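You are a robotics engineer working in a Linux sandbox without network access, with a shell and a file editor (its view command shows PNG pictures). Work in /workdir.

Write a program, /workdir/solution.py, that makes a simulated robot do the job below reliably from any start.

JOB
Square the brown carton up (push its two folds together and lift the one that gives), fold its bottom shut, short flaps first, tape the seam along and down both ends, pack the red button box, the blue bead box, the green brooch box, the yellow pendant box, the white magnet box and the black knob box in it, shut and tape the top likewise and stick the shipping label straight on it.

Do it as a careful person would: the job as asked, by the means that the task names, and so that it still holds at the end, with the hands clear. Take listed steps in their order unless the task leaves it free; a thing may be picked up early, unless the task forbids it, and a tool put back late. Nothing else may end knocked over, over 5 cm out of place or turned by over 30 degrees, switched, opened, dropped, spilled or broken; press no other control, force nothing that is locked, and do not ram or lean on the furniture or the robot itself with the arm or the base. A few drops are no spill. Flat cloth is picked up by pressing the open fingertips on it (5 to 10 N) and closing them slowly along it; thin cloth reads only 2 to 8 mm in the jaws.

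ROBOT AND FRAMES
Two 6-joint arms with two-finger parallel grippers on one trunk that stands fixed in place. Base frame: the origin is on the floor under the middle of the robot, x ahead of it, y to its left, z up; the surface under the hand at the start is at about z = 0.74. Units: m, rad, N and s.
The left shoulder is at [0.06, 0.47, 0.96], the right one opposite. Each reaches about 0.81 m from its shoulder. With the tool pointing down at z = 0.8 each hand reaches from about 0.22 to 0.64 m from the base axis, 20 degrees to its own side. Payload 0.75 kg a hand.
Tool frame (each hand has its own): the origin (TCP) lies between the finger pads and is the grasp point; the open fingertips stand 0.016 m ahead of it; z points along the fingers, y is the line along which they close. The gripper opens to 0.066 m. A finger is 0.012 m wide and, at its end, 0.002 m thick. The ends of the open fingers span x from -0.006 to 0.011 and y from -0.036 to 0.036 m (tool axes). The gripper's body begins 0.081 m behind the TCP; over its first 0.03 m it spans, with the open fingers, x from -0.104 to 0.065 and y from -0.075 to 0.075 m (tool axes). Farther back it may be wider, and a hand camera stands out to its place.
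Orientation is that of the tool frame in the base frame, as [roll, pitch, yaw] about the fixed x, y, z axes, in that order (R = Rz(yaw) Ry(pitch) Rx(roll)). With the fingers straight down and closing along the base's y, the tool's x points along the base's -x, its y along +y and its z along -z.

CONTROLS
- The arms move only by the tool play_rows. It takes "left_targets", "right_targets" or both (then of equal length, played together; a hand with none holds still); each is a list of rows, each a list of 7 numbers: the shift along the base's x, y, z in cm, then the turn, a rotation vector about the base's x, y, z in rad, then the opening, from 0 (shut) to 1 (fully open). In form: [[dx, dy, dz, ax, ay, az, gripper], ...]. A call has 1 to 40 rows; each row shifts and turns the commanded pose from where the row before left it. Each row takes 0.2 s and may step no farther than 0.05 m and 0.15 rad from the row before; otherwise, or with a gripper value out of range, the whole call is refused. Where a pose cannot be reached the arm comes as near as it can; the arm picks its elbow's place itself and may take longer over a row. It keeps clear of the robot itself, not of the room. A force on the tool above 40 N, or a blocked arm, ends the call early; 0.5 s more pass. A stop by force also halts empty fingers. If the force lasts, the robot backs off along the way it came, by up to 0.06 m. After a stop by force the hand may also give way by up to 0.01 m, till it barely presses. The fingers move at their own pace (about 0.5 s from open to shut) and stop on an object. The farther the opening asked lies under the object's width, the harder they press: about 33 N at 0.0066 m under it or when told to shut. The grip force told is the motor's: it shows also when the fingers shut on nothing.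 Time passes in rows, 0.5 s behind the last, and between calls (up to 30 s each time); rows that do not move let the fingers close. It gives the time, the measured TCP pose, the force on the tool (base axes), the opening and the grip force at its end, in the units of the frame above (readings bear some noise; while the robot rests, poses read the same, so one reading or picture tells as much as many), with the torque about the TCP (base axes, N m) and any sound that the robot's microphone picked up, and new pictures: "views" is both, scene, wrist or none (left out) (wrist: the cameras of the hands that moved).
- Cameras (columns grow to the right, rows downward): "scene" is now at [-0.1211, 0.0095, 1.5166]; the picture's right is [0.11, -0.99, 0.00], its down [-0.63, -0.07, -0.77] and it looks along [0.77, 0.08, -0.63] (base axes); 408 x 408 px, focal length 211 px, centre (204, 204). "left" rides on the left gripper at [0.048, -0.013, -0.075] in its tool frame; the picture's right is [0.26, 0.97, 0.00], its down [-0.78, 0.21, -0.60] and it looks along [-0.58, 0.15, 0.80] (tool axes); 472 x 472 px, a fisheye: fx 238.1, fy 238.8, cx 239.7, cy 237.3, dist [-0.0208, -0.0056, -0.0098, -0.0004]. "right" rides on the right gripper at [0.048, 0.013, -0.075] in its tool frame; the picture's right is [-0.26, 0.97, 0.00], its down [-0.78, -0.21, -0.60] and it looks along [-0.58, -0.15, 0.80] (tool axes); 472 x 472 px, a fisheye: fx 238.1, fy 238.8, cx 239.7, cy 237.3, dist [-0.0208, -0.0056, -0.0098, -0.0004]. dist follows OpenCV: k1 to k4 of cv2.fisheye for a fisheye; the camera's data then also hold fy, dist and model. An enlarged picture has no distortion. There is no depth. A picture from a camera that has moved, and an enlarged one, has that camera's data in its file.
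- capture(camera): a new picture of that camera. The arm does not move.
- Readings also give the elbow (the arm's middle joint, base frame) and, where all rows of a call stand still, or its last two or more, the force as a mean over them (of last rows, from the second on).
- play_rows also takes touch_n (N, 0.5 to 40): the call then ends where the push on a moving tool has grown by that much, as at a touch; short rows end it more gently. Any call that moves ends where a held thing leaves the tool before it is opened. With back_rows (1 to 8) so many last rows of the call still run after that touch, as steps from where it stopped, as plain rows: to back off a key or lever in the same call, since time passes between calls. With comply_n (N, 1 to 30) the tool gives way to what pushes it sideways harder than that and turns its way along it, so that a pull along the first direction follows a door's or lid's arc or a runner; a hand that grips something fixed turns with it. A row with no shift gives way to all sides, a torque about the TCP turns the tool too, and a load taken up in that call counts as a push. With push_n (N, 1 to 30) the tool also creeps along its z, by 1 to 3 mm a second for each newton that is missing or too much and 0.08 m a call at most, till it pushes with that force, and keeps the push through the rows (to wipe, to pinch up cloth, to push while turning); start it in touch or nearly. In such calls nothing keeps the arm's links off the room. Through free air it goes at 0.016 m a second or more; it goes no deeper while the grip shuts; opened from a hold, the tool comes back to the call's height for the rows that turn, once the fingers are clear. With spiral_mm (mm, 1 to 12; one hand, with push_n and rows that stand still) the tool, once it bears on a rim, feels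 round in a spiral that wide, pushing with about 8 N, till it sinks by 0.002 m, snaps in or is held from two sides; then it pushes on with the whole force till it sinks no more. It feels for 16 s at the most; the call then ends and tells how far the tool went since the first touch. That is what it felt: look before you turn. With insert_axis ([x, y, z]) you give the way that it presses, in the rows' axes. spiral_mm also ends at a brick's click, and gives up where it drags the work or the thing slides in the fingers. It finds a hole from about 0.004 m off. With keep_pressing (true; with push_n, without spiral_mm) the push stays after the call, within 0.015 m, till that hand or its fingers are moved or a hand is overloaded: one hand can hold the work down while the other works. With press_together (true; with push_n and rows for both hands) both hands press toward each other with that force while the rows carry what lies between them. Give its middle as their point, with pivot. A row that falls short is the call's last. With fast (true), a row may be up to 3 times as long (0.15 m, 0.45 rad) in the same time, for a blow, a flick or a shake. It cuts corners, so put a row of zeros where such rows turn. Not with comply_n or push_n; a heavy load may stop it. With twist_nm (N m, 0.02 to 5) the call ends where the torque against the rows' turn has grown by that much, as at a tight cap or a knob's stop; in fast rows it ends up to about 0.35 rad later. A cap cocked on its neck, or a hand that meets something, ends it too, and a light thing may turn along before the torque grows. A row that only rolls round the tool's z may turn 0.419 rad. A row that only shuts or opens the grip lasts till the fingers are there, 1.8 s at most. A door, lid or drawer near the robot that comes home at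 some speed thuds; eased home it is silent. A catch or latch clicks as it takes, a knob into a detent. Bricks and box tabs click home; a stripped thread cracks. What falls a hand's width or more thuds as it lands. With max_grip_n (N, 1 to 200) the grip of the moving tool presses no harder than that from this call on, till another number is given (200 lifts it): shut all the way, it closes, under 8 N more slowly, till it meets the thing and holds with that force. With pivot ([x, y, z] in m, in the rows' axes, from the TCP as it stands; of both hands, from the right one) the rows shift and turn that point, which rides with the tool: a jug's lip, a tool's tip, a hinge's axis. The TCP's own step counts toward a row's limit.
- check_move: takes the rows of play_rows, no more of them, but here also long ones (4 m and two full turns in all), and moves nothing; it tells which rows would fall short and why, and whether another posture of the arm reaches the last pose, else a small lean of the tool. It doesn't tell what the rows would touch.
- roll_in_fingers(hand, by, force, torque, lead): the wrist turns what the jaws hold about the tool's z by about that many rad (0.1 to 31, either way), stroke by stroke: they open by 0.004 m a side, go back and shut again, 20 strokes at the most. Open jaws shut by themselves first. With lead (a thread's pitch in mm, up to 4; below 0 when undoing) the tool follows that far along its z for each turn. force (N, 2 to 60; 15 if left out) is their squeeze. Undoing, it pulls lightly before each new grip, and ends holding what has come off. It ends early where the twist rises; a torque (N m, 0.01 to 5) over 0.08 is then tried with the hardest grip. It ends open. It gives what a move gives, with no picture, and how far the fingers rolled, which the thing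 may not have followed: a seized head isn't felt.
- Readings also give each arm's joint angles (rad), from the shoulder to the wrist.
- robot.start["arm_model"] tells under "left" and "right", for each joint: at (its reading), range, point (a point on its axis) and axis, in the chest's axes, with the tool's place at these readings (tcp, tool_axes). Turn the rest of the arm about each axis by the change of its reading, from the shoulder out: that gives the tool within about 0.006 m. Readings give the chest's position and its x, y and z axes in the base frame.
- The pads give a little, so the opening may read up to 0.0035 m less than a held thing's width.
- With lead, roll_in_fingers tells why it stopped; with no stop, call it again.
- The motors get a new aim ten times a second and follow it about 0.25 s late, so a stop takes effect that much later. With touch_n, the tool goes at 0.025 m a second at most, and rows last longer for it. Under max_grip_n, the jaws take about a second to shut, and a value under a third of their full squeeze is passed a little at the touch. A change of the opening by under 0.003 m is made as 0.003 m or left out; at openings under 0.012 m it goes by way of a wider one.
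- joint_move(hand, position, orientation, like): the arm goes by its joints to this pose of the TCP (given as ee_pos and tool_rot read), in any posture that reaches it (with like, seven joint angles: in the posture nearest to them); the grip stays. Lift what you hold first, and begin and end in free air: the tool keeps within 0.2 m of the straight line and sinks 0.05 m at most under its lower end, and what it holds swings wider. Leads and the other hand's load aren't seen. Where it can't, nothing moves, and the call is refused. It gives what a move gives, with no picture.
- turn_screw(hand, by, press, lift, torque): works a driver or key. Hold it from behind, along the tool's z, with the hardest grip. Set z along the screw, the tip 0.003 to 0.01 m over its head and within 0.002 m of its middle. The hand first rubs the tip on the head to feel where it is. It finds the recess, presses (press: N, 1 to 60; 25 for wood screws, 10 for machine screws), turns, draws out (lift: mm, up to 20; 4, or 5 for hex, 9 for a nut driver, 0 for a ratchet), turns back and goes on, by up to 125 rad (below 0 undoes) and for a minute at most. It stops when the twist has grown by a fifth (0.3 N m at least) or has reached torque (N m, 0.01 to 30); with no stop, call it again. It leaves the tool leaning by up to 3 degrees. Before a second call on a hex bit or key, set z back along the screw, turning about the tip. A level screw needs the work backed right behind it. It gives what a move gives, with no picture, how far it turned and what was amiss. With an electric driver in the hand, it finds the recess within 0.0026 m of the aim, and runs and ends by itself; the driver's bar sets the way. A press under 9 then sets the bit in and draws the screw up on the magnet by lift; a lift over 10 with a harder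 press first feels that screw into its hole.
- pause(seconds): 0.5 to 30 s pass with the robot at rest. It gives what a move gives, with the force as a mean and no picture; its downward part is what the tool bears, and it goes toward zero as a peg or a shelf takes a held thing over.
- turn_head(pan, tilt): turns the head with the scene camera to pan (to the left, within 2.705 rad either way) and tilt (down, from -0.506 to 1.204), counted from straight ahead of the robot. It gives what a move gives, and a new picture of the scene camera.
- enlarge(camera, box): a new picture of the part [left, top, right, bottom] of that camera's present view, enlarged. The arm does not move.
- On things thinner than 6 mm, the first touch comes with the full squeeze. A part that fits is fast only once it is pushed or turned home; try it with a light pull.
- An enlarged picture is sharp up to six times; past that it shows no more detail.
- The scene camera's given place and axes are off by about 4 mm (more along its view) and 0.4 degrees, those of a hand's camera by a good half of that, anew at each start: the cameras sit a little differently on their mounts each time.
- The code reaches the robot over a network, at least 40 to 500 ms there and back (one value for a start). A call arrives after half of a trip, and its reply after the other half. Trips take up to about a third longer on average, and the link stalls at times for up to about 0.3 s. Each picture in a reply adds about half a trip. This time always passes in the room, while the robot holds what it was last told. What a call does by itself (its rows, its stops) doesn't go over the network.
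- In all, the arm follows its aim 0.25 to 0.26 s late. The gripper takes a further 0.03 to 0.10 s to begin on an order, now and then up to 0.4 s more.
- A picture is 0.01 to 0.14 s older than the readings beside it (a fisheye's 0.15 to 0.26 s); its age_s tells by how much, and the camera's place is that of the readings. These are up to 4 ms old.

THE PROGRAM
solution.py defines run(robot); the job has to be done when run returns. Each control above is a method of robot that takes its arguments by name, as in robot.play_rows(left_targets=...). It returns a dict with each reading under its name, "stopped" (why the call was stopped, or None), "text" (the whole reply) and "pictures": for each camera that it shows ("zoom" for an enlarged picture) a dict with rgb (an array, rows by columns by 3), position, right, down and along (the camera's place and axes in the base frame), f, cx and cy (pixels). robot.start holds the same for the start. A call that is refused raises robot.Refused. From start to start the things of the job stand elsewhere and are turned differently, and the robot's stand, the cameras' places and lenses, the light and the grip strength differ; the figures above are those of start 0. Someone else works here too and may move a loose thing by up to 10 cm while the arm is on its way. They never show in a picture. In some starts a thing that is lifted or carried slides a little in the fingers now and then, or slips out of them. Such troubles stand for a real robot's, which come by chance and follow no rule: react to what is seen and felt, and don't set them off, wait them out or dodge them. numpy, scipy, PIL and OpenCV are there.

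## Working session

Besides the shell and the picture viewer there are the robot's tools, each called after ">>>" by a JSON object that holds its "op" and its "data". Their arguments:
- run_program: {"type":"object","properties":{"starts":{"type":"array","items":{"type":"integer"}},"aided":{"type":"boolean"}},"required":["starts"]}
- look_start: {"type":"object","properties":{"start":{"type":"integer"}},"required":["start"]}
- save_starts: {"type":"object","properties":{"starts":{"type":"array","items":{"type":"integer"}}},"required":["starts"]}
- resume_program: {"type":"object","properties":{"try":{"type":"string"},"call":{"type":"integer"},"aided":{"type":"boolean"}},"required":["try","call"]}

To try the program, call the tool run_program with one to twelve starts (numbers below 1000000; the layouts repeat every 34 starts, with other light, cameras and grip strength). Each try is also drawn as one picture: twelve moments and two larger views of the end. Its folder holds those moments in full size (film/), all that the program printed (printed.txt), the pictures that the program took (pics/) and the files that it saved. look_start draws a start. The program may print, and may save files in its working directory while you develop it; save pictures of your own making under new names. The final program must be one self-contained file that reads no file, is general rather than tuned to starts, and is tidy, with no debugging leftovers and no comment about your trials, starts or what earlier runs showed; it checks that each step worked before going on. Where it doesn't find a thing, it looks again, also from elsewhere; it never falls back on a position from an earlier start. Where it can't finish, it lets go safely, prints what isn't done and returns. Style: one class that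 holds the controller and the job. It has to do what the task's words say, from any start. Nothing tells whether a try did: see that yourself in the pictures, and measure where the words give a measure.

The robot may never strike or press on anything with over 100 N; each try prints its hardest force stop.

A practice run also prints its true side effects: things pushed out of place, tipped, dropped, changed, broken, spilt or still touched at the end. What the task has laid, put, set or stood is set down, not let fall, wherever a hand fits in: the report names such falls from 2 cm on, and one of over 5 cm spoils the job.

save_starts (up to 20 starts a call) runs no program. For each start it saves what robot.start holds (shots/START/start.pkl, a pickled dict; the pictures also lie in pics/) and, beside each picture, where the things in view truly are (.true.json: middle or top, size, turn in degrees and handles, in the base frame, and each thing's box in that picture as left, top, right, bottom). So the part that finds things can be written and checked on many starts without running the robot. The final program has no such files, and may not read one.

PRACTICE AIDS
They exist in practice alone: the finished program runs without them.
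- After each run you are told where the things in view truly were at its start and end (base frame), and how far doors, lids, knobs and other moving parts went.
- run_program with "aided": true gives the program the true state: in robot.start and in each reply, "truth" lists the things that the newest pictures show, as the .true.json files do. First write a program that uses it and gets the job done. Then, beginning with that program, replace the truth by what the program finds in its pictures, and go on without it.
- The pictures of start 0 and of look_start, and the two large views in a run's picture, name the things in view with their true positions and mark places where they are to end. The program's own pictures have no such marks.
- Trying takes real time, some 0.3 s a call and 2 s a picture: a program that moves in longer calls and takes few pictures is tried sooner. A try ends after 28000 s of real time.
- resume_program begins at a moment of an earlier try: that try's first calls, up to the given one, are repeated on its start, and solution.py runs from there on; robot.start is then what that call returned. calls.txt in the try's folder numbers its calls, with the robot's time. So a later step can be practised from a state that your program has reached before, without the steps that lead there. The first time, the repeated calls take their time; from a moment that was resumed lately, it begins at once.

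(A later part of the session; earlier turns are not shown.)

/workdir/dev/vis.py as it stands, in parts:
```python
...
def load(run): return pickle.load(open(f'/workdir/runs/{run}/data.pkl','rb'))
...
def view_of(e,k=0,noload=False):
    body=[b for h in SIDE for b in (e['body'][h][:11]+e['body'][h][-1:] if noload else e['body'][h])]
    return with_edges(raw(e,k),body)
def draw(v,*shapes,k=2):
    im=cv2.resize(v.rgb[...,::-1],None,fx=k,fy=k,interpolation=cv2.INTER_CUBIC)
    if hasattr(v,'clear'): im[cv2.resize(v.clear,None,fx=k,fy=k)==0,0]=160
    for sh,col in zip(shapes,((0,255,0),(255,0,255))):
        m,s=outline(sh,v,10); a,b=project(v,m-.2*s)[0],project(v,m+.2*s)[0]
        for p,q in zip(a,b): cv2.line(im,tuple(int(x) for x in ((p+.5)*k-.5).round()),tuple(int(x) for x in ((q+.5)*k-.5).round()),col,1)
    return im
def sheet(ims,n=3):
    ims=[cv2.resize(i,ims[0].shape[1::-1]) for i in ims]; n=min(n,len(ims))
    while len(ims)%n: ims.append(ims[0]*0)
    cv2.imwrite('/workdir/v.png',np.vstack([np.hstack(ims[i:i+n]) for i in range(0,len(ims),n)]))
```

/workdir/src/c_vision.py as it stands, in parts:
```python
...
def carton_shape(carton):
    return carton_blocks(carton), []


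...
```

```bash
cd /workdir && cat dev/wrap.py dev/x3.py dev/lg.py dev/dv.py dev/vis.py dev/sub.py; ls runs | tail -30
```

```text
# ================================================================ dev wrapper
import os, pickle, sys, time, faulthandler, traceback
np.set_printoptions(precision=3, suppress=True, linewidth=160)
MOCK = os.getcwd().startswith('/tmp/mock')
def mm(a): return np.round(np.asarray(a) * 1000).astype(int)
def caller():
    f = sys._getframe(2); skip = ('play', 'move', 'push', 'move_both', 'push_both', 'arrive', 'travel', 'grip', 'withdraw', 'roll', '<lambda>', 'approach_carton', 'approach', 'find_carton', 'note', 'log_carton', 'seek_carton', 'wait_at', 'find', 'looks_for')
    first = f.f_code.co_name
    while f.f_code.co_name in skip: first = f.f_code.co_name; f = f.f_back
    return f'{f.f_code.co_name}:{f.f_lineno}/{first}'


_adjust = adjust_errors
def adjust_errors(tiles, views, errors, reach, tol):
    e, m = _adjust(tiles, views, errors, reach, tol)
    if reach < 10:
        pickle.dump((tiles, views, e), open('cal.pkl', 'wb')); print('t0 MARKS', m[::2], m[1::2], file=open('marks.txt', 'a'))
        if FORCE_CAL: m = m + 99
    return e, m


class Dev(CartonPacker):
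    def __init__(s, robot):
        s.count = 0; s.T = {}; s.data = []; s.ims = []; s.log = open('log.txt', 'w'); s.stance = LYING
        class Spy:
            Refused = robot.Refused; start = robot.start
            def __getattr__(_, n):
                def call(**k):
                    r = getattr(robot, n)(**k); s.count += 1
                    for t in r.get('truth') or []:
                        if r.get('pictures'): s.T[t['name'].replace('brown carton ', '')] = {**t, 't': s.reading['time_s'], 'n': s.count}
                    return r
                return call
        super().__init__(Spy())

    def say(s, *a, loud=False):
        line = f"t{s.reading['time_s']:.0f} " + ' '.join(map(str, a)); print(line, file=s.log, flush=True)
        if loud: print(line)

    def play(s, paths, touching=(), **k):
        goal = {h: forward(s.arms[h], p[-1][0]) for h, p in paths.items()}
        try: super().play(paths, touching, **k)
        finally:
            r = s.reading; o = [caller()]
            for h in paths:
                p, R = s.pose(h); o.append(f"{h[0]}{mm(p)} e{mm(p - goal[h][0])} F{np.round(r[h + '_ft_force']).astype(int)}" + (f" w{s.width(h) * 1000:.1f}" if s.arms[h].opening < .99 else ''))
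            if s.held_gun and RIGHT in paths and s.carton.stance != LYING: o.append(f'roller{mm(s.roller_place())} q5 {s.joints(RIGHT)[4]:.2f}')
            o += [l[:70] for l in r['text'].split('\n') if 'heard' in l]
            s.say(*o)
            if r['stopped']: s.say('STOP', o[0], r['stopped'][:150], loud=True)

    def roller_place(self):
        """Where the roller is: along the seam, beside it and over the carton's top."""
        position, tool = self.pose(RIGHT)
        roller = position + tool @ (self.held_gun.origin + self.held_gun.axes @ GUN_ROLLER)
        return (roller - self.on_top(0, 0, 0)) @ np.c_[(*level_axes(self.carton.phi), UP)]

    def true_carton(s, c):
        T = {n: t for n, t in s.T.items() if 'wall' in n or 'flap' in n or n == 'brown carton'}
        if MOCK or not T: return c
        last = max(t['n'] for t in T.values()); now = {n: t for n, t in T.items() if t['n'] == last}
        wall = max((t for n, t in T.items() if 'wall' in n), key=lambda x: x['n'])
        theta = 180 - wall['now'] if 'back' in wall['name'] else wall['now']; b = wall['axis'][2]
        stance = LYING if abs(b) < .5 else INVERTED if b > 0 else UPRIGHT
        if wall['n'] != last: stance = c.stance
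        sides = ('back', 'left', 'front', 'right') if stance == UPRIGHT else ('front', 'left', 'back', 'right')
        names = ['brown carton' if n == 'front' else n + ' wall' for n in sides] + [f'{n} {e} flap' for e in (('top', 'bottom') if stance == UPRIGHT else ('bottom', 'top')) for n in sides]
        m = SimpleNamespace(stance=stance, centre=np.zeros(3), phi=0, theta=180 - theta if stance == UPRIGHT else theta, flaps=[now[n]['now'] if n in now else f for n, f in zip(names[4:8], c.flaps)], seen=[n in now for n in names[4:8]])
        A, B = [], []
        for n, (ce, ax, h) in zip(names, carton_blocks(m)):
            if n in now:
                if 'flap' in n: A.append(ce - h[1] * ax[:, 1]); B.append(now[n]['pivot'])
                if 'flap' not in n or n in names[4:8] or stance == LYING: A.append(ce); B.append(now[n]['centre'])
        A, B = np.array(A), np.array(B)
        if len(A) < 3: return changed(c, tilt=-1, age=99)
        za, zb = A[:, 0] + 1j * A[:, 1], B[:, 0] + 1j * B[:, 1]
        phi = np.degrees(np.angle(np.vdot(za - za.mean(), zb - zb.mean()))); d = B - A @ rot_z(phi).T; centre = d.mean(0) * vec(1, 1, 0)
        return changed(m, centre=centre, phi=c.phi + wrap(phi - c.phi), tilt=mm(np.abs(d - centre).max(0)), age=s.reading['time_s'] - max(t['t'] for t in T.values()))

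    def true_thing(s, name, period):
        t = s.T[name]; return SimpleNamespace(centre=np.array(t['centre']), phi=wrap(t['yaw'] + (90 if 'label' in name else 0), period), tilt=t['tilt'])

    def true_held(s):
        t = s.T['red tape gun']; p, R = s.pose(RIGHT); a = (np.array(t['centre']) - p) @ R; d = a - (np.array(t['handles'][0]) - p) @ R
        beta = np.degrees(np.arctan2(d[2], d[0])); return SimpleNamespace(origin=a, axes=rot_y(-beta) @ np.diag([1., -1, -1]), beta=beta, twist=np.degrees(np.arcsin(d[1] / norm(d))) + 10.25)

    def note(s, kind, views, prior, truth, **more):
        if MOCK: return
        body = {h: arm_blocks(a, s.joints(h), s.width(h) / .066, a.load) for h, a in s.arms.items()}
        s.data.append(dict(kind=kind, tag=caller(), t=s.reading['time_s'], prior=prior, truth=truth, body=body, poses={h: s.pose(h) for h in SIDE}, boxes=dict(s.boxes), carton=s.carton,
                           views=[changed(v, rgb=cv2.imencode('.jpg', v.rgb, [cv2.IMWRITE_JPEG_QUALITY, 98, cv2.IMWRITE_JPEG_SAMPLING_FACTOR, cv2.IMWRITE_JPEG_SAMPLING_FACTOR_444])[1]) for v in views], **more))

    @staticmethod
    def show(c): return f"{c.stance[:3]} {mm(c.centre[:2])} phi{c.phi:.0f} th{c.theta:.0f} f{np.round(c.flaps).astype(int)}" + (f' tilt{c.tilt} age{c.age:.0f}' if hasattr(c, 'tilt') else '')

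    def state(s): return {k: v for k, v in vars(s).items() if k not in ('robot', 'reading', 'data', 'ims', 'log', 'last')}


class Own(Dev):
    """own perception; the truth, if any, is only logged"""
    def scene_view(s, *a): s.last = super().scene_view(*a); return s.last
    def hand_view(s, *a): s.last = super().hand_view(*a); return s.last
    def log_carton(s, prior, slack):
        t = s.true_carton(s.carton); c = s.carton; s.note('carton', [s.last], prior, t, slack=slack, found=c)
        s.say('  LOOK', caller(), s.show(c), f"q{getattr(c, 'quality', 0):.2f} off", mm(c.centre - prior.centre)[:2],
              *([f'err{mm(c.centre - t.centre)[:2]} {c.phi - t.phi:.0f} {c.theta - t.theta:.0f} {t.stance[:3]} tf{np.round(t.flaps).astype(int)} tilt{t.tilt}'] if hasattr(t, 'seen') else []))
    def find_carton(s, slack=0.02, theta_slack=0, flap_slack=0, **expected):
        prior = changed(s.carton, **expected)
        try: super().find_carton(slack, theta_slack, flap_slack, **expected)
        finally: s.log_carton(prior, (slack, theta_slack, flap_slack))
    def seek_carton(s, *g):
        try: super().seek_carton(*g)
        finally: s.carton and s.log_carton(g[0], (.15, 90, 50))
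    def looks_for(s, thing, *a):
        for k, (v, r) in enumerate(super().looks_for(thing, *a)):
            n = 'red tape gun' if thing.name == GUN else thing.name
            s.note(thing.name, [s.last], changed(thing), s.true_thing(n, 360) if n in s.T else None, slack=r)
            if k: s.say('AGAIN', thing.name, k, loud=True)
            yield v, r
    def find(s, thing, *a, **k):
        p = changed(thing); super().find(thing, *a, **k); t = s.data[-1]['truth']
        s.say('  LOOK', thing.name, mm(thing.centre), f'{thing.phi:.0f} q{thing.quality:.2f}', *(['off', mm(thing.centre - p.centre)] if k else []), *(['err', mm(thing.centre - t.centre)] if t else [])); return thing
    def find_fallen(s, thing, hand):
        global fit_fallen
        real = fit_fallen
        def spy(looks, th, others):
            t0 = time.process_time(); f = real(looks, th, others); n = 'red tape gun' if th.name == GUN else th.name
            t = s.T.get(n); t = t if t and s.count - t['n'] < 9 else None
            s.note('fallen', [changed(v, edges=None) for v, _, _ in looks], changed(th), t, where=[l[1:] for l in looks], others=[changed(o) for o in others], found=f)
            s.say('FALLEN', th.name[:8], *([mm(f.centre), f'phi{f.phi:.0f} up{axes_of(f)[2].round(1)} q{f.quality:.0f}'] if f else ['none']), *(['true', mm(t['centre']), t['tilt']] if t else []), f'cpu{time.process_time() - t0:.0f}')
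            return f
        fit_fallen = spy
        try: super().find_fallen(thing, hand)
        finally: fit_fallen = real
    def plan_regrip(s):
        p = super().plan_regrip()
        s.say('  PLAN', *([mm(p[0][0]), p[0][1][:, 2].round(2), '->', p[1][1][:, 2].round(2), round(p[2].phi), p[2].rest[2].round(1)] if p else ['none'])); return p
    def find_held_gun(s):
        was = s.held_gun
        try: super().find_held_gun()
        finally: s.note('held', [s.last], was, None)
        h = s.held_gun; s.say('  HELD', mm(h.origin), f'beta {np.degrees(np.arcsin(h.axes[2, 0])):.1f}')
    def tape_is_on(s):
        ok = super().tape_is_on(); s.note('tape', [s.last], s.carton, s.carton); s.say('  TAPE', ok); return ok
    def label_on_top(s):
        try: t = super().label_on_top()
        finally: s.note('stuck', [s.last], s.carton, None)
        s.say('LABEL', mm((t.centre - s.on_top(0, 0, 0)) @ np.c_[level_axes(s.carton.phi)]), round(wrap(t.phi - s.carton.phi, 180), 1)); return t
    def free_hands(s):
        e = sys.exc_info()[1]; s.say('RETRY', str(e)[:90], [f'{f.name}:{f.lineno}' for f in traceback.extract_tb(e.__traceback__)][1:3], loud=True)
        if s.carton: s.note('fail', [s.scene_view(s.carton.centre + .85 * UP, .3)], None, None)
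        if TRIES > 1: super().free_hands()


def run(robot):
    faulthandler.dump_traceback_later(LIMIT, exit=True, file=open('hang.txt', 'w'))
    s = globals()[CLASS](robot); t0 = time.time(); k = 0
    if RESUME: vars(s).update(pickle.load(open(f'/workdir/runs/{RESUME}/state{FIRST}.pkl', 'rb')))
    for t in s.T.values(): t.setdefault('n', -1)
    try:
        for k, action in list(enumerate(a for _, actions in s.steps() for a in actions))[FIRST:LAST]:
            pickle.dump(s.state(), open(f'state{k}.pkl', 'wb')); s.say('==', k, action.__name__, f'real {time.time() - t0:.0f}')
            s.attempt(action, tries=TRIES)
        pickle.dump(s.state(), open(f'state{k + 1}.pkl', 'wb')); s.say('END', s.show(s.true_carton(s.carton)), f'real {time.time() - t0:.0f}', loud=True)
    except Exception as e:
        s.say('FAILED', k, repr(e)[:200], [f'{f.name}:{f.lineno}' for f in traceback.extract_tb(e.__traceback__)][2:6], s.carton and s.show(s.true_carton(s.carton)), loud=True)
        if MOCK: print('FAILED', k, repr(e)[:200], [f'{f.name}:{f.lineno}' for f in traceback.extract_tb(e.__traceback__)][2:], file=sys.stderr)
    finally:
        faulthandler.cancel_dump_traceback_later(); pickle.dump(s.data, open('data.pkl', 'wb'))


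FORCE_CAL = False
LIMIT, CLASS, RESUME, FIRST, LAST, TRIES = 3600, 'Own', None, 0, 99, 3
class Slip(Own):
    """injects drops: BOXDROPS boxes, and the gun in each taping with the chances GUNDROP"""
    def survey(s):
        super().survey(); s.rng = np.random.default_rng(int(s.gun.centre[0] * 1e7) + SEED); s.arm_drops()
    def arm_drops(s):
        s.plan = {n: s.rng.uniform(1, 27) for n in s.rng.choice(list(BOXES), BOXDROPS, replace=False)}
        s.plan.update({st: s.rng.uniform(1, GUNROWS) for st, p in zip((INVERTED, UPRIGHT), GUNDROP) if s.rng.random() < p})
    def play(s, paths, touching=(), **k):
        h, key = (LEFT, s.held_box.name) if s.held_box else (RIGHT, s.carton.stance) if s.held_gun else (None, None)
        if h in paths and key in getattr(s, 'plan', {}) and not (h == RIGHT and touching):
            if s.plan[key] < len(paths[h]):
                n = int(s.plan.pop(key)) + 1; q = paths[h][n - 1][0]; s.say('SLIP', key, caller(), n, len(paths[h]))
                Own.play(s, {h: paths[h][:n] + [(q, .95 if h == LEFT else .45)] * 4 + [(q, 0)] * 4}, SIDE, max_grip_n=200)
                raise RuntimeError('the held thing left the tool')
            s.plan[key] -= len(paths[h])
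        super().play(paths, touching, **k)
SEED = globals().get('SEED', 0); GUNROWS = globals().get('GUNROWS', 70)
"""python3 dev/lg.py RUN [t0 t1]: odd lines only, or all lines in a time span"""
import sys,re,numpy as np
for l in open(f'/workdir/runs/{sys.argv[1]}/log.txt'):
    t=int(l.split()[0][1:]); l=re.sub(r'\[ +','[',re.sub(r' +',' ',l.rstrip()))
    if len(sys.argv)>2:
        if int(sys.argv[2])<=t<=int(sys.argv[3]): print(l[:170])
        continue
    nums=lambda k:[np.linalg.norm([float(x) for x in m.split()]) for m in re.findall(k+r'\[([-\d ]+)\]',l)] or [0]
    free=not re.search('/(push|roll|grip)',l)
    if max(nums(' F'))>(19 if free else 26) or max(nums(' e'))>(9 if free else 31 if 'roll' in l else 21) or max(nums('off '))>14 or re.search('STOP|FAIL|FALLEN|PLAN|SLIP|LABEL|END|RETRY|thud',l): print(l[:170])
"""python3 dev/dv.py RUN [indices...] -> v.png of data.pkl views; no indices lists them"""
import sys,pickle,cv2,numpy as np
d=pickle.load(open(f'/workdir/runs/{sys.argv[1]}/data.pkl','rb'))
if len(sys.argv)<3: print(' | '.join(f"{i} {e['kind'][:6]} {e['tag'].split(':')[0]}" for i,e in enumerate(d))); sys.exit()
ims=[cv2.resize(cv2.imdecode(v.rgb,1)[...,::-1],(408,408)) for i in sys.argv[2:] for v in d[int(i)]['views']]
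n=min(len(ims),4) if len(ims) not in (5,6,9) else 3
while len(ims)%n: ims.append(ims[0]*0)
cv2.imwrite('/workdir/v.png',np.vstack([np.hstack(ims[i:i+n]) for i in range(0,len(ims),n)]))
import sys,pickle,glob,time; sys.path.insert(0,'/workdir')
import solution as S
from solution import *
cv2.setNumThreads(1)
def load(run): return pickle.load(open(f'/workdir/runs/{run}/data.pkl','rb'))
def raw(e,k=0):
    v=e['views'][k]; return changed(v,rgb=cv2.imdecode(v.rgb,1))
def view_of(e,k=0,noload=False):
    body=[b for h in SIDE for b in (e['body'][h][:11]+e['body'][h][-1:] if noload else e['body'][h])]
    return with_edges(raw(e,k),body)
def draw(v,*shapes,k=2):
    im=cv2.resize(v.rgb[...,::-1],None,fx=k,fy=k,interpolation=cv2.INTER_CUBIC)
    if hasattr(v,'clear'): im[cv2.resize(v.clear,None,fx=k,fy=k)==0,0]=160
    for sh,col in zip(shapes,((0,255,0),(255,0,255))):
        m,s=outline(sh,v,10); a,b=project(v,m-.2*s)[0],project(v,m+.2*s)[0]
        for p,q in zip(a,b): cv2.line(im,tuple(int(x) for x in ((p+.5)*k-.5).round()),tuple(int(x) for x in ((q+.5)*k-.5).round()),col,1)
    return im
def sheet(ims,n=3):
    ims=[cv2.resize(i,ims[0].shape[1::-1]) for i in ims]; n=min(n,len(ims))
    while len(ims)%n: ims.append(ims[0]*0)
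    cv2.imwrite('/workdir/v.png',np.vstack([np.hstack(ims[i:i+n]) for i in range(0,len(ims),n)]))
def sub(p,*pairs):
    p=p if p[0]=='/' else '/workdir/'+p; s=open(p).read()
    for a,b in zip(pairs[::2],pairs[1::2]):
        assert s.count(a)>=1,('missing',a); s=s.replace(a,b)
    open(p,'w').write(s)
083_start0
083_start1
083_start15
083_start18
083_start2
083_start6
084_start0
084_start10
084_start11
084_start12
084_start2
084_start3
084_start5
084_start7
084_start8
084_start9
085_start34
085_start35
085_start37
085_start38
085_start39
085_start42
085_start43
085_start44
086_start2
086_start3
086_start47
086_start48
086_start50
086_start7
```

```bash
cd /workdir && for r in 2 47; do echo "#### $r"; python3 dev/lg.py 086_start$r | cut -c1-160 | tail -40; done
```

```text
#### 2
t59 LOOK survey:1091/seek_carton lyi [444 -40] phi113 th2 f[0 0 0 0] q0.25 off [4 -60]
t447 SLIP red button box pack_box:1685/approach_carton 6 19
t451 pack_box:1685/approach_carton l[365 278 972] e[1 -1 -2] F[0 1 0] w0.0 heard: thud
t451 RETRY the held thing left the tool ['<lambda>:1822', 'pack_box:1685']
t482 FALLEN red butt [361 275 784] phi20 up[0.1 0. 1. ] q17 true [356 286 787] 36 cpu6
t514 RETRY the red button box is not in the hand ['<lambda>:1822', 'pack_box:1684']
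t590 SLIP blue bead box pack_box:1685/approach_carton 12 17
t596 RETRY the held thing left the tool ['<lambda>:1822', 'pack_box:1685']
t627 FALLEN blue bea [409 219 793] phi14 up[0.1 0. -1. ] q25 true [333 48 763] 176 cpu5
t648 RETRY the blue bead box cannot be found ['<lambda>:1822', 'pack_box:1684']
t681 RETRY the blue bead box cannot be found ['<lambda>:1822', 'pack_box:1684']
t695 FAILED 13 RuntimeError('the blue bead box cannot be found') ['<lambda>:1822', 'pack_box:1684', 'pick_box:1635', 'approach:1030'] upr [370 58] phi88 th91 f[
#### 47
t52 calibrate:960/travel l[491 239 950] e[1 -1 0] F[6 -8 -2] r[488 -139 936] e[-2 1 -14] F[5 7 0]
t57 calibrate:960/travel l[461 210 940] e[1 0 0] F[5 -7 -3] r[462 -91 954] e[2 -1 14] F[4 8 -2]
t67 LOOK survey:1091/seek_carton lyi [409 -8] phi108 th2 f[0 0 0 0] q0.26 off [-31 -28] err[-1 3] 0 0 lyi tf[0 0 0 0] tilt[1 1 1]
t165 LOOK square_up:1189/find_carton lyi [442 -6] phi88 th86 f[0 0 0 0] q0.27 off [-13 -19] err[-5 4] -0 0 lyi tf[0 0 0 0] tilt[1 1 1]
t375 RETRY the tape does not cover the seam and both ends ['lay_tape:1561']
t490 return_gun:1491/withdraw r[349 -340 775] e[66 -4 -55] F[2 2 -7] w45.9
t568 SLIP red button box pack_box:1685/approach_carton 8 18
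t573 pack_box:1685/approach_carton l[460 311 947] e[-1 1 2] F[-5 2 -2] w0.0 heard: thud
t573 RETRY the held thing left the tool ['<lambda>:1822', 'pack_box:1685']
t607 FALLEN red butt [478 339 758] phi0 up[0. 0. 1.] q50 true [482 336 757] 0 cpu6
t657 SLIP blue bead box pack_box:1685/approach_carton 4 16
t661 pack_box:1685/approach_carton l[382 372 938] e[-2 -3 0] F[-3 2 0] w0.0 heard: thud
t661 RETRY the held thing left the tool ['<lambda>:1822', 'pack_box:1685']
t699 FALLEN blue bea [381 352 799] phi-20 up[-0.1 0.3 1. ] q50 true [384 351 801] 19 cpu6
t803 SLIP white magnet box pack_box:1685/approach_carton 10 16
t808 RETRY the held thing left the tool ['<lambda>:1822', 'pack_box:1685']
t846 FALLEN white ma [280 287 793] phi2 up[-0. -0. 1.] q12 true [325 1 778] 54 cpu6
t876 RETRY the white magnet box cannot be found ['<lambda>:1822', 'pack_box:1684']
t917 RETRY the white magnet box cannot be found ['<lambda>:1822', 'pack_box:1684']
t933 FAILED 16 RuntimeError('the white magnet box cannot be found') ['<lambda>:1822', 'pack_box:1684', 'pick_box:1635', 'approach:1030'] upr [373 49] phi87 th91
```

```bash
cd /workdir && for r in 7 48 3 50; do echo "#### $r"; python3 dev/lg.py 086_start$r | cut -c1-160 | tail -42; done
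```

```text
#### 7
t67 LOOK survey:1091/seek_carton lyi [397 -39] phi101 th4 f[0 0 0 0] q0.27 off [-43 -59] err[1 -1] -0 2 lyi tf[0 0 0 0] tilt[1 1 1]
t252 LOOK crack_open:1153/find_carton lyi [403 -21] phi95 th2 f[0 0 0 0] q0.14 off [16 9] err[20 8] 5 0 lyi tf[0 0 0 0] tilt[1 3 47]
t271 LOOK square_up:1189/find_carton lyi [380 -33] phi89 th2 f[0 0 0 0] q0.26 off [-23 -12] err[1 -1] -0 0 lyi tf[0 0 0 0] tilt[1 0 1]
t681 SLIP green brooch box pack_box:1685/approach_carton 16 18
t687 pack_box:1685/approach_carton l[406 48 1004] e[0 -1 1] F[-3 5 -2] w0.0 heard: thud
t687 RETRY the held thing left the tool ['<lambda>:1822', 'pack_box:1685']
t723 FALLEN green br [400 47 762] phi2 up[0. 0. 1.] q30 true [397 48 761] 0 cpu6
t772 SLIP white magnet box pick_box:1642/move 3 5
t775 RETRY the held thing left the tool ['<lambda>:1822', 'pack_box:1684']
t811 FALLEN white ma [515 321 771] phi-4 up[0. 0. -1.] q65 true [511 323 769] 0 cpu5
t850 pick_box:1635/approach l[517 229 868] e[4 0 18] F[7 -4 2]
t853 pick_box:1636/arrive l[510 230 796] e[-3 1 -19] F[3 -1 2]
t859 SLIP black knob box pack_box:1685/approach_carton 4 11
t863 pack_box:1685/approach_carton l[473 164 965] e[-1 -1 0] F[4 -2 -2] w0.0 heard: thud
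t863 RETRY the held thing left the tool ['<lambda>:1822', 'pack_box:1685']
t900 FALLEN black kn [481 186 770] phi22 up[0. 0. 1.] q45 true [478 187 769] 0 cpu6
t920 pick_box:1637/move l[486 182 815] e[5 -3 34] F[-4 1 5]
t920 STOP pick_box:1637/move stopped in row 6 (left hand): the force on the tool passed its limit at 45 N (the readings are from after the stop); the commanded 
t920 RETRY stopped in row 6 (left hand): the force on the tool passed its limit at 45 N (the readings ['<lambda>:1822', 'pack_box:1684']
t949 pick_box:1637/move l[490 178 815] e[6 -5 34] F[-4 4 5]
t949 STOP pick_box:1637/move stopped in row 6 (left hand): the force on the tool passed its limit at 45 N (the readings are from after the stop); the commanded 
t949 RETRY stopped in row 6 (left hand): the force on the tool passed its limit at 45 N (the readings ['<lambda>:1822', 'pack_box:1684']
t962 FAILED 17 RuntimeError('stopped in row 6 (left hand): the force on the tool passed its limit at 45 N (the readings are from after the stop); the commanded 
#### 48
t63 LOOK survey:1091/seek_carton lyi [468 -58] phi90 th2 f[0 0 0 0] q0.26 off [29 -78]
t158 LOOK square_up:1189/find_carton lyi [446 -32] phi90 th84 f[0 0 0 0] q0.29 off [-9 -22] err[1 0] -0 0 lyi tf[0 0 0 0] tilt[1 1 0]
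t374 let_go_of_top:1511/move l[453 148 1031] e[1 -6 13] F[8 -5 0]
t494 SLIP blue bead box pack_box:1686/arrive 1 2
t497 RETRY the held thing left the tool ['<lambda>:1822', 'pack_box:1686']
t531 FALLEN blue bea [395 15 766] phi2 up[-0. 0. 1.] q48 true [393 14 764] 0 cpu7
t545 pick_box:1636/arrive l[384 -2 834] e[-12 -16 22] F[-11 6 15]
t546 pick_box:1636/arrive l[397 2 835] e[2 -12 23] F[-16 9 26]
t547 pick_box:1637/move l[397 -1 834] e[2 -15 57] F[5 -8 4]
t547 STOP pick_box:1637/move stopped in row 3 (left hand): the force on the tool passed its limit at 41 N (the readings are from after the stop); the commanded 
t547 RETRY stopped in row 3 (left hand): the force on the tool passed its limit at 41 N (the readings ['<lambda>:1822', 'pack_box:1684']
t582 pick_box:1636/arrive l[413 2 842] e[5 -11 30] F[2 -3 19]
t583 pick_box:1636/arrive l[413 5 842] e[4 -9 30] F[-7 8 34]
t584 pick_box:1637/move l[412 0 842] e[4 -13 65] F[5 -8 4]
t584 STOP pick_box:1637/move stopped in row 2 (left hand): the force on the tool passed its limit at 40 N (the readings are from after the stop); the commanded 
t584 RETRY stopped in row 2 (left hand): the force on the tool passed its limit at 40 N (the readings ['<lambda>:1822', 'pack_box:1684']
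t596 FAILED 13 RuntimeError('stopped in row 2 (left hand): the force on the tool passed its limit at 40 N (the readings are from after the stop); the commanded 
#### 3
t64 LOOK survey:1091/seek_carton lyi [424 -54] phi93 th4 f[0 0 0 0] q0.24 off [-16 -74]
t180 LOOK square_up:1189/find_carton lyi [442 -20] phi87 th84 f[0 0 0 0] q0.26 off [-13 -9] err[1 -5] -1 0 lyi tf[0 0 0 0] tilt[1 0 0]
t484 SLIP red button box pack_box:1688/push 1 5
t487 RETRY the held thing left the tool ['<lambda>:1822', 'pack_box:1688']
t523 FALLEN red butt [391 95 766] phi-4 up[0. 0. 1.] q44 true [390 98 764] 0 cpu6
t542 LOOK pack_box:1685/approach_carton upr [364 83] phi87 th88 f[-36 0 -32 1] q0.22 off [-3 34] err[1 -4] 1 -2 upr tf[-35 0 -33 0] tilt[1 0 1]
t598 RETRY the green brooch box is not in the hand ['<lambda>:1822', 'pack_box:1684']
t638 FALLEN green br [372 336 769] phi-2 up[0. 0. 1.] q66 true [368 340 769] 0 cpu5
t710 SLIP white magnet box pack_box:1685/approach_carton 10 16
t715 RETRY the held thing left the tool ['<lambda>:1822', 'pack_box:1685']
t754 FALLEN white ma [379 63 805] phi270 up[0.1 1. 0. ] q45 true [378 66 806] 90 cpu6
t809 SLIP black knob box pack_box:1688/push 1 5
t812 pack_box:1688/push l[332 86 843] e[-1 2 -5] F[1 -2 2] w0.0 heard: thud
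t812 RETRY the held thing left the tool ['<lambda>:1822', 'pack_box:1688']
t852 FALLEN black kn [334 85 763] phi-2 up[0. 0.1 1. ] q31 true [333 86 761] 0 cpu6
t870 shift_carton:1344/arrive l[457 194 826] e[7 8 5] F[-4 8 6] r[280 -21 822] e[-4 1 0] F[-8 -13 6]
t871 shift_carton:1344/arrive l[459 193 826] e[9 7 5] F[1 13 10] r[280 -19 822] e[-4 3 0] F[-12 -13 6]
t873 shift_carton:1345/push_both l[459 195 828] e[41 61 6] F[-7 3 0] r[283 -2 815] e[-29 32 -6] F[2 6 -1]
t873 STOP shift_carton:1345/push_both stopped in row 4 (right hand): the force on the tool passed its limit at 40 N (the readings are from after the stop); the 
t873 RETRY stopped in row 4 (right hand): the force on the tool passed its limit at 40 N (the reading ['fold_flaps:1271', 'straighten_flaps:1704']
t887 LOOK attempt:1812/seek_carton upr [378 94] phi66 th88 f[-36 0 -28 0] q0.22 off [11 12] err[3 -3] -1 1 upr tf[-35 0 -28 0] tilt[1 1 1]
t901 shift_carton:1345/push_both l[440 155 821] e[21 22 0] F[21 5 -4] r[297 -28 823] e[-15 6 2] F[-10 3 2]
t1093 SLIP upright lay_tape:1554/move 1 33
t1096 RETRY the held thing left the tool ['lay_tape:1554', 'move:827']
t1128 lay_tape:1531/move r[568 -83 960] e[3 -3 -29] F[21 11 -8] w21.8 roller[-129 -10 -76] q5 0.95
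t1129 lay_tape:1533/roll r[562 -80 951] e[31 -19 -55] F[-10 -7 -6] w21.8 roller[-122 -12 -85] q5 0.93
t1129 STOP lay_tape:1533/roll stopped in row 3 (right hand): the force on the tool passed its limit at 40 N (the readings are from after the stop); the commande
t1129 RETRY stopped in row 3 (right hand): the force on the tool passed its limit at 40 N (the reading ['lay_tape:1533', 'roll:1520']
t1130 free_hands:1784/push l[329 29 880] e[3 -7 23] F[1 0 -4]
t1132 free_hands:1786/grip l[329 28 880] e[3 -7 23] F[1 0 -4]
t1134 free_hands:1788/move l[328 28 970] e[2 -7 23] F[1 -1 -5]
t1136 free_hands:1788/move r[563 -81 1032] e[1 -1 -9] F[-14 -8 -8] w21.8 roller[-122 -16 -3] q5 1.20
t1140 step_aside:927/wait_at r[562 -105 965] e[82 149 -155] F[-3 -2 -5] w21.8 roller[-120 -42 -64] q5 1.09
t1140 STOP step_aside:927/wait_at stopped in row 3 (right hand): the force on the tool passed its limit at 46 N (the readings are from after the stop); the comm
t1144 lay_tape:1524/approach_carton r[563 -139 950] e[24 17 -118] F[-8 -3 -6] w21.8 roller[-140 -80 -73] q5 1.16
t1144 STOP lay_tape:1524/approach_carton stopped in row 4 (right hand): the force on the tool passed its limit at 40 N (the readings are from after the stop); t
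t1144 RETRY stopped in row 4 (right hand): the force on the tool passed its limit at 40 N (the reading ['lay_tape:1524', 'approach_carton:1070']
t1154 step_aside:927/wait_at r[563 -141 992] e[83 112 -128] F[-10 -5 -7] w21.8 roller[-133 -78 -27] q5 1.31
t1154 STOP step_aside:927/wait_at stopped in row 3 (right hand): the force on the tool passed its limit at 48 N (the readings are from after the stop); the comm
t1154 FAILED 21 RuntimeError('stopped in row 4 (right hand): the force on the tool passed its limit at 40 N (the readings are from after the stop); the commande
#### 50
t197 crack_open:1148/push_both l[410 218 758] e[6 10 0] F[3 12 0] w53.1 r[411 -149 821] e[8 -20 -6] F[6 -15 0] w52.9
t197 LOOK crack_open:1153/find_carton lyi [427 46] phi97 th2 f[0 0 0 0] q0.13 off [17 11] err[23 16] 7 0 lyi tf[0 0 0 0] tilt[1 3 51]
t216 LOOK square_up:1189/find_carton lyi [402 32] phi90 th2 f[0 0 0 0] q0.26 off [-24 -14] err[5 4] 1 0 lyi tf[0 0 0 0] tilt[1 0 1]
t332 RETRY the far flap does not stay over the short flaps ['fold_flaps:1315']
t371 RETRY the right hand missed the flap ['fold_flaps:1271', 'straighten_flaps:1708']
t385 LOOK attempt:1812/seek_carton inv [388 7] phi102 th92 f[18 88 -1 91] q0.23 off [4 19] err[7 5] 0 1 inv tf[19 88 -1 85] tilt[1 1 1]
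t424 RETRY the right hand missed the flap ['fold_flaps:1271', 'straighten_flaps:1708']
t438 FAILED 4 RuntimeError('the right hand missed the flap') ['fold_flaps:1271', 'straighten_flaps:1708', 'pinch_card:1231'] inv [390 -12] phi90 th89 f[8 85 44 
```

```bash
cd /workdir && python3 dev/lg.py 086_start50 285 440 | cut -c1-170; python3 dev/dv.py 086_start50
```

```text
t287 crease_left_flap:1257/push l[441 51 914] e[2 -2 4] F[2 -2 6] w0.0
t289 crease_left_flap:1259/move l[441 108 1044] e[3 0 0] F[0 0 -4] w0.0
t289 LOOK crease_left_flap:1260/find_carton inv [392 -15] phi90 th88 f[-2 58 0 0] q0.27 off [1 3] err[8 3] 0 0 inv tf[0 57 -1 0] tilt[0 1 1]
t292 fold_flaps:1278/arrive l[314 92 1034] e[0 -1 -1] F[5 -5 1] w39.8
t295 fold_flaps:1279/push l[317 77 976] e[-1 0 1] F[-4 5 0] w32.9
t297 fold_flaps:1282/push l[316 62 930] e[-1 -1 4] F[2 -1 6] w29.9
t299 pinch_card:1229/grip l[315 62 929] e[-2 -1 4] F[-2 0 9] w2.3
t300 fold_flaps:1284/withdraw r[467 -57 955] e[4 -1 -1] F[-5 -3 0] w39.3
t302 fold_flaps:1284/withdraw r[465 -90 1019] e[2 2 3] F[1 1 -3] w39.3
t303 fold_flaps:1297/travel r[366 -174 1037] e[-1 2 -2] F[6 3 1] w26.5
t304 fold_flaps:1298/arrive r[367 -163 973] e[0 -2 -1] F[0 -1 3] w26.5
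t306 fold_flaps:1298/arrive r[366 -162 971] e[0 -1 -3] F[2 0 -3] w26.5
t310 fold_flaps:1299/push r[408 -90 927] e[1 0 11] F[-5 -3 4] w26.5
t312 fold_flaps:1301/push l[329 65 924] e[1 2 2] F[-6 4 2] w3.0
t315 fold_flaps:1302/move r[409 -142 1024] e[2 1 4] F[1 1 -3] w26.5
t318 fold_flaps:1304/arrive r[496 -76 977] e[-3 -2 -1] F[0 0 3] w0.0
t319 fold_flaps:1304/arrive r[499 -72 982] e[1 2 3] F[-7 -4 0] w0.0
t322 fold_flaps:1306/push r[429 -75 938] e[9 -1 14] F[5 1 11] w0.0
t324 fold_flaps:1307/push l[319 64 929] e[-3 1 3] F[6 -3 0] w2.8
t326 fold_flaps:1308/grip l[319 64 929] e[-3 1 4] F[-2 0 0] w26.7
t328 fold_flaps:1309/move l[356 103 1020] e[0 0 1] F[-1 0 -4] w26.9
t330 fold_flaps:1310/move r[477 -76 1027] e[1 -1 -2] F[-8 -5 -3] w0.0
t332 step_aside:927/wait_at l[376 293 1020] e[-4 3 0] F[6 -2 2] w26.9 r[381 -251 1021] e[1 -1 1] F[6 3 2] w0.0
t332 LOOK fold_flaps:1313/find_carton inv [382 -18] phi85 th88 f[22 78 23 93] q0.21 off [-10 -3] err[4 -1] 0 -4 inv tf[20 88 47 86] tilt[1 1 1]
t332 RETRY the far flap does not stay over the short flaps ['fold_flaps:1315']
t334 free_hands:1784/push l[377 293 1020] e[1 1 0] F[6 -2 2] w26.9
t336 free_hands:1786/grip l[377 293 1019] e[1 0 -1] F[6 -4 2] w46.7
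t338 free_hands:1788/move l[381 293 1109] e[5 0 -1] F[-6 2 -6] w46.7
t339 free_hands:1784/push r[380 -251 1021] e[0 0 0] F[6 3 1] w0.0
t340 free_hands:1786/grip r[380 -251 1021] e[0 0 0] F[5 4 2] w20.0
t343 free_hands:1788/move r[381 -252 1110] e[0 -1 -1] F[-5 -3 -5] w20.0
t344 step_aside:927/wait_at l[376 288 1022] e[-4 -2 2] F[1 1 4] w46.7
t345 step_aside:927/wait_at r[377 -250 1019] e[-3 0 -1] F[0 0 3] w20.0
t345 LOOK attempt:1812/seek_carton inv [384 -13] phi84 th92 f[20 96 23 92] q0.26 off [2 5] err[6 4] 0 0 inv tf[20 88 47 86] tilt[1 1 1]
t365 straighten_flaps:1705/approach_carton l[338 74 1042] e[3 2 0] F[-6 6 -4] w55.9 r[430 -97 1042] e[0 1 0] F[-6 -5 -3] w55.9
t365 LOOK straighten_flaps:1705/approach_carton inv [384 -12] phi85 th92 f[20 96 23 92] q0.25 off [0 1] err[6 4] 1 0 inv tf[20 88 47 86] tilt[1 1 1]
t367 straighten_flaps:1706/arrive l[333 57 1011] e[0 -1 -1] F[0 0 3] w55.9 r[433 -82 1011] e[0 0 -1] F[1 -1 3] w55.9
t370 straighten_flaps:1707/push_both l[314 34 968] e[2 0 6] F[6 -5 4] w4.8 r[456 -58 965] e[1 1 3] F[-8 -6 -2] w0.0
t371 pinch_card:1229/grip r[456 -58 964] e[1 1 2] F[-9 -5 -3] w0.0
t371 RETRY the right hand missed the flap ['fold_flaps:1271', 'straighten_flaps:1708']
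t373 free_hands:1784/push l[315 35 968] e[1 1 0] F[4 -4 -2] w4.8
t374 free_hands:1786/grip l[315 34 969] e[1 0 0] F[3 -4 -3] w25.1
t376 free_hands:1788/move l[314 33 1059] e[0 -1 1] F[-1 0 -5] w25.1
t377 free_hands:1784/push r[458 -58 966] e[2 0 2] F[-7 -6 -2] w0.0
t379 free_hands:1786/grip r[459 -58 966] e[2 0 2] F[-5 -5 -1] w20.0
t381 free_hands:1788/move r[459 -58 1057] e[3 0 3] F[-8 -7 -5] w20.0
t383 step_aside:927/wait_at l[383 290 1019] e[3 0 -1] F[6 -2 3] w25.1
t385 step_aside:927/wait_at r[380 -248 1020] e[0 2 0] F[6 4 2] w20.0
t385 LOOK attempt:1812/seek_carton inv [388 7] phi102 th92 f[18 88 -1 91] q0.23 off [4 19] err[7 5] 0 1 inv tf[19 88 -1 85] tilt[1 1 1]
t403 shift_carton:1343/approach_carton l[435 175 935] e[-2 -1 1] F[-8 5 -2] r[338 -164 932] e[-1 -2 -2] F[0 1 3]
t403 LOOK shift_carton:1343/approach_carton inv [388 7] phi103 th92 f[18 88 -1 91] q0.23 off [0 0] err[7 5] 1 1 inv tf[19 88 46 85] tilt[0 1 1]
t405 shift_carton:1344/arrive l[439 129 894] e[0 0 0] F[-8 5 1] r[335 -115 897] e[-1 1 2] F[-3 -5 -1]
t406 shift_carton:1344/arrive r[338 -115 894] e[2 1 0] F[-3 -4 0]
t409 shift_carton:1345/push_both l[447 90 894] e[8 12 -1] F[-8 14 0] r[332 -94 894] e[1 -5 -1] F[3 -1 0]
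t411 shift_carton:1346/move_both l[469 150 934] e[-1 1 0] F[11 -7 0] r[298 -161 932] e[-3 -2 -2] F[4 6 -2]
t414 step_aside:927/wait_at l[382 291 1020] e[2 1 0] F[7 -3 3] r[381 -248 1022] e[1 2 2] F[1 2 -4]
t414 LOOK shift_carton:1350/find_carton inv [390 -1] phi92 th92 f[18 88 -1 91] q0.20 off [6 4] err[8 7] 0 3 inv tf[19 85 44 88] tilt[1 1 1]
t417 straighten_flaps:1705/approach_carton l[327 75 1043] e[-1 -2 1] F[-5 6 -2] w55.9 r[470 -79 1042] e[0 -1 0] F[-8 -7 -4] w55.9
t417 LOOK straighten_flaps:1705/approach_carton inv [391 -2] phi91 th92 f[18 88 -1 91] q0.22 off [0 -1] err[8 6] -1 3 inv tf[19 85 44 88] tilt[1 1 1]
t419 straighten_flaps:1706/arrive l[329 62 1010] e[-1 0 -2] F[0 0 4] w55.9 r[468 -65 1010] e[0 0 -2] F[0 0 2] w55.9
t420 straighten_flaps:1706/arrive r[469 -65 1012] e[1 0 0] F[-6 -5 -3] w55.9
t422 straighten_flaps:1707/push_both l[315 37 967] e[1 1 5] F[5 -6 3] w2.3 r[465 -40 963] e[-1 0 1] F[-3 -2 2] w0.0
t424 pinch_card:1229/grip r[465 -40 963] e[-1 0 1] F[-3 -3 1] w0.0
t424 RETRY the right hand missed the flap ['fold_flaps:1271', 'straighten_flaps:1708']
t425 free_hands:1784/push l[315 37 967] e[0 0 0] F[4 -8 0] w2.3
t427 free_hands:1786/grip l[316 39 966] e[1 2 -1] F[6 -7 0] w22.3
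t429 free_hands:1788/move l[318 38 1057] e[3 1 0] F[0 -1 -4] w22.3
t430 free_hands:1784/push r[463 -40 963] e[-2 1 -1] F[5 3 -3] w0.0
t431 free_hands:1786/grip r[463 -40 965] e[-2 0 2] F[10 8 0] w20.0
t433 free_hands:1788/move r[464 -40 1054] e[-1 1 1] F[-11 -8 -5] w20.0
t436 step_aside:927/wait_at l[377 290 1019] e[-3 0 -1] F[7 -4 2] w22.3
t438 step_aside:927/wait_at r[384 -251 1020] e[4 -1 0] F[6 4 2] w20.0
t438 FAILED 4 RuntimeError('the right hand missed the flap') ['fold_flaps:1271', 'straighten_flaps:1708', 'pinch_card:1231'] inv [390 -12] phi90 th89 f[8 85 44 88] tilt[6
0 red bu sought | 1 blue b sought | 2 green  sought | 3 yellow sought | 4 white  sought | 5 black  sought | 6 tape g sought | 7 shippi sought | 8 carton survey | 9 carton slide_flat | 10 carton slide_flat | 11 carton crack_open | 12 carton crack_open | 13 carton square_up | 14 carton crack_open | 15 carton crack_open | 16 carton square_up | 17 carton slide_flat | 18 carton slide_flat | 19 carton crack_open | 20 carton crack_open | 21 carton square_up | 22 carton crack_open | 23 carton crack_open | 24 carton square_up | 25 carton stand_up | 26 carton stand_up | 27 carton crease_left_flap | 28 carton fold_flaps | 29 fail free_hands | 30 carton attempt | 31 carton straighten_flaps | 32 fail free_hands | 33 carton attempt | 34 carton shift_carton | 35 carton shift_carton | 36 carton straighten_flaps | 37 fail free_hands
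```

```bash
cd /workdir/dev && cat > t1.py <<'E'
from vis import *
d=load('086_start50'); ims=[]
for i in (28,33,35):
    e=d[i]; v=view_of(e); ims.append(draw(v,carton_shape(e['found']))[150:650,150:650])
sheet(ims)
E
python3 t1.py
```

```text
(no output)
```

View /workdir/v.png

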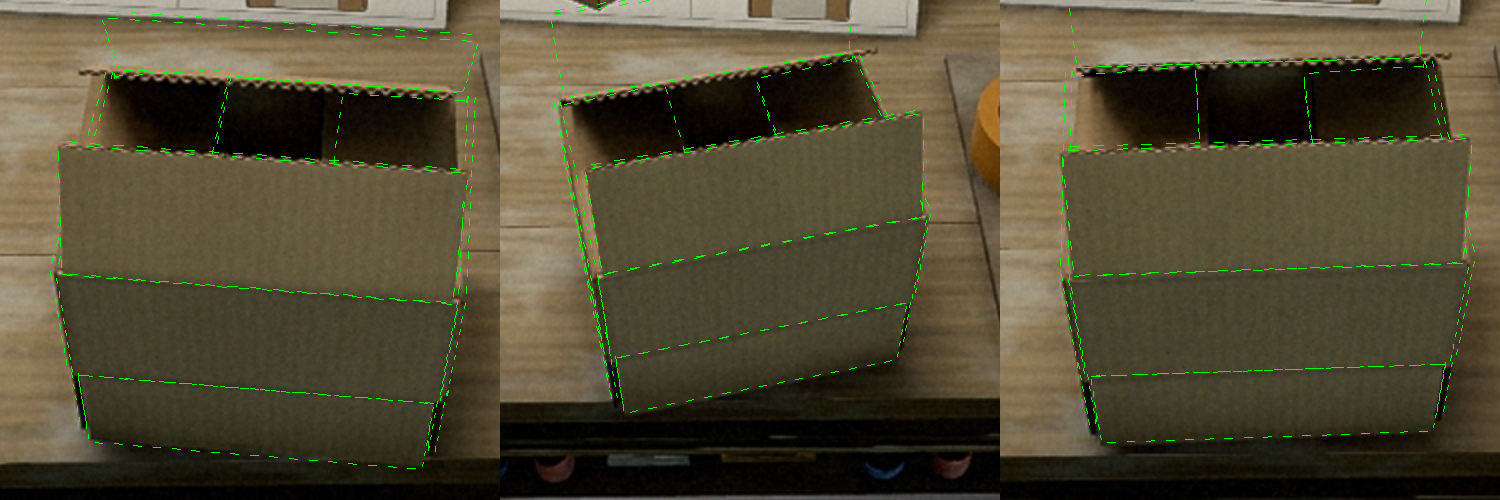

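```bash
cd /workdir && for k in crease_left_flap fold_flaps shut_end spread_flaps; do echo "## $k"; grep -h "LOOK $k.*/find_carton" runs/08[3-6]*/log.txt | sed -E 's/.* f(\[[^]]*\]) (q[0-9.]*).*tf(\[[^]]*\]).*/\1\3/; s/.* f(\[[^]]*\]) (q[0-9.]*).*/\1/; s/ +/ /g; s/\[ /[/g' | tr '\n' ' '; echo; done
```

```text
## crease_left_flap
[0 58 -2 -1][-1 58 0 0] [-1 58 0 -1][-2 56 0 0] [-13 55 -2 -1][-14 56 0 0] [-1 60 -2 -1][-2 59 -1 0] [-12 58 -3 -1][-14 58 0 0] [-2 57 1 0][-2 56 0 0] [-15 56 0 1][-14 55 0 1] [-3 58 0 -1][-2 56 -1 0] [-1 58 -4 0][-2 58 0 0] [-13 56 0 0][-14 55 1 0] [-1 60 0 -1][-1 59 0 0] [-14 58 1 0][-14 57 0 0] [-2 58 1 0][0 58 -1 0] [-14 56 -2 1][-14 56 -1 0] [0 58 -3 0][-2 58 0 0] [-13 56 -1 -1][-15 55 0 0] [-1 56 0 0][0 54 0 0] [-1 43 0 24][0 4 -1 0] [0 57 0 0][1 55 0 0] [-2 56 -1 0][0 56 0 0] [-14 55 -1 0][-14 56 0 0] [0 57 -1 0][0 57 0 0] [-2 57 1 0][0 56 -1 0] [-10 57 -2 1][-13 57 -1 0] [-2 57 0 0][0 57 -1 0] [-15 55 1 0][-13 55 -1 -1] [-4 59 0 -1][-1 57 -1 0] [-3 60 1 0][-1 58 -1 0] [-13 58 -1 2][-14 58 -1 0] [-2 57 0 0][0 57 -1 0] [1 57 -2 0][0 57 -1 0] [-2 58 0 0][0 57 -1 0] [0 58 -2 0][0 58 -1 0] 
## fold_flaps
[18 78 50 85][21 88 48 86] [21 85 50 88][20 88 49 86] [17 88 50 85][16 88 49 86] [22 81 53 85][22 89 52 88] [18 91 49 85][18 88 49 86] [20 81 42 88][20 87 42 85] [19 90 49 84][18 88 49 86] [20 84 46 88][20 88 44 85] [17 77 46 86][20 87 42 85] [16 90 47 86][17 87 46 86] [20 78 46 89][20 88 44 85] [18 90 48 84][18 88 48 86] [23 82 35 85][23 86 33 84] [15 91 50 85][15 88 48 86] [22 85 51 84][22 88 49 86] [18 93 49 84][17 88 48 86] [24 85 35 84][24 86 33 84] [22 79 52 90][21 89 50 88] [18 79 46 88][21 88 45 85] [18 89 47 86][18 88 47 85] [22 92 33 91][21 88 47 86] [22 84 49 88][22 88 48 86] [19 98 50 85][19 88 49 86] [19 78 47 86][21 88 44 85] [21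 92 47 83][21 87 46 86] [21 78 50 81][21 88 48 86] [21 82 46 88][22 87 43 85] [12 84 46 73][14 85 44 87] [21 72 50 87][21 89 48 88] [22 80 44 97][21 88 47 86] [22 78 23 93][20 88 47 86] [22 73 50 91][21 89 49 88] 
## shut_end
[46 86 52 88][47 88 51 88] [47 86 52 88][48 88 51 88] [46 87 52 87][48 88 52 88] [49 86 52 87][48 88 52 88] [46 86 51 86][46 86 52 88] [47 87 50 89][48 87 49 87] [43 90 52 90][42 88 52 88] [47 86 51 88][48 87 50 88] [46 87 51 88][48 87 49 87] [46 87 52 88][47 88 50 88] [48 86 50 89][48 87 49 88] [47 86 52 86][48 86 52 88] [46 86 49 86][48 87 48 87] [46 87 52 87][47 88 52 88] [46 87 52 88][48 88 52 88] [47 85 52 86][47 85 52 88] [46 87 51 87][48 87 50 88] [43 88 52 87][44 88 51 88] [49 86 51 87][48 88 51 88] [48 86 51 88][48 88 51 88] [44 89 52 90][44 88 52 88] [46 87 51 86][48 87 50 87] [46 87 51 88][47 87 51 88] [47 86 51 87][47 88 51 88] [46 86 50 89][48 87 49 87] [46 89 51 89][47 89 50 88] [47 87 51 87][48 88 51 88] [46 85 52 89][48 88 51 88] [46 86 52 88][48 88 51 88] 
## spread_flaps
[-36 1 -38 -2][-36 0 -34 0] [-35 0 -37 -1][-35 1 -35 0] [-35 0 -32 1][-35 0 -30 1] [-35 0 -32 6][-35 0 -32 0] [-32 1 -35 -1][-32 0 -35 0] [-33 0 -34 0][-33 0 -34 0] [-34 2 -40 -2][-35 0 -35 0] [-34 0 -35 0][-34 0 -34 0] [-34 0 -31 -1][-34 0 -33 -1] [-32 -1 -35 0][-32 0 -34 0] [-34 0 -34 -2][-34 0 -33 -1] [-32 0 -33 0][-34 0 -31 0] [-34 1 -34 0][-34 0 -33 0] [-34 0 -32 0][-31 0 -32 0] [-34 0 -31 0][-34 0 -32 0] [-32 0 -33 1][-32 0 -33 0] 
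```

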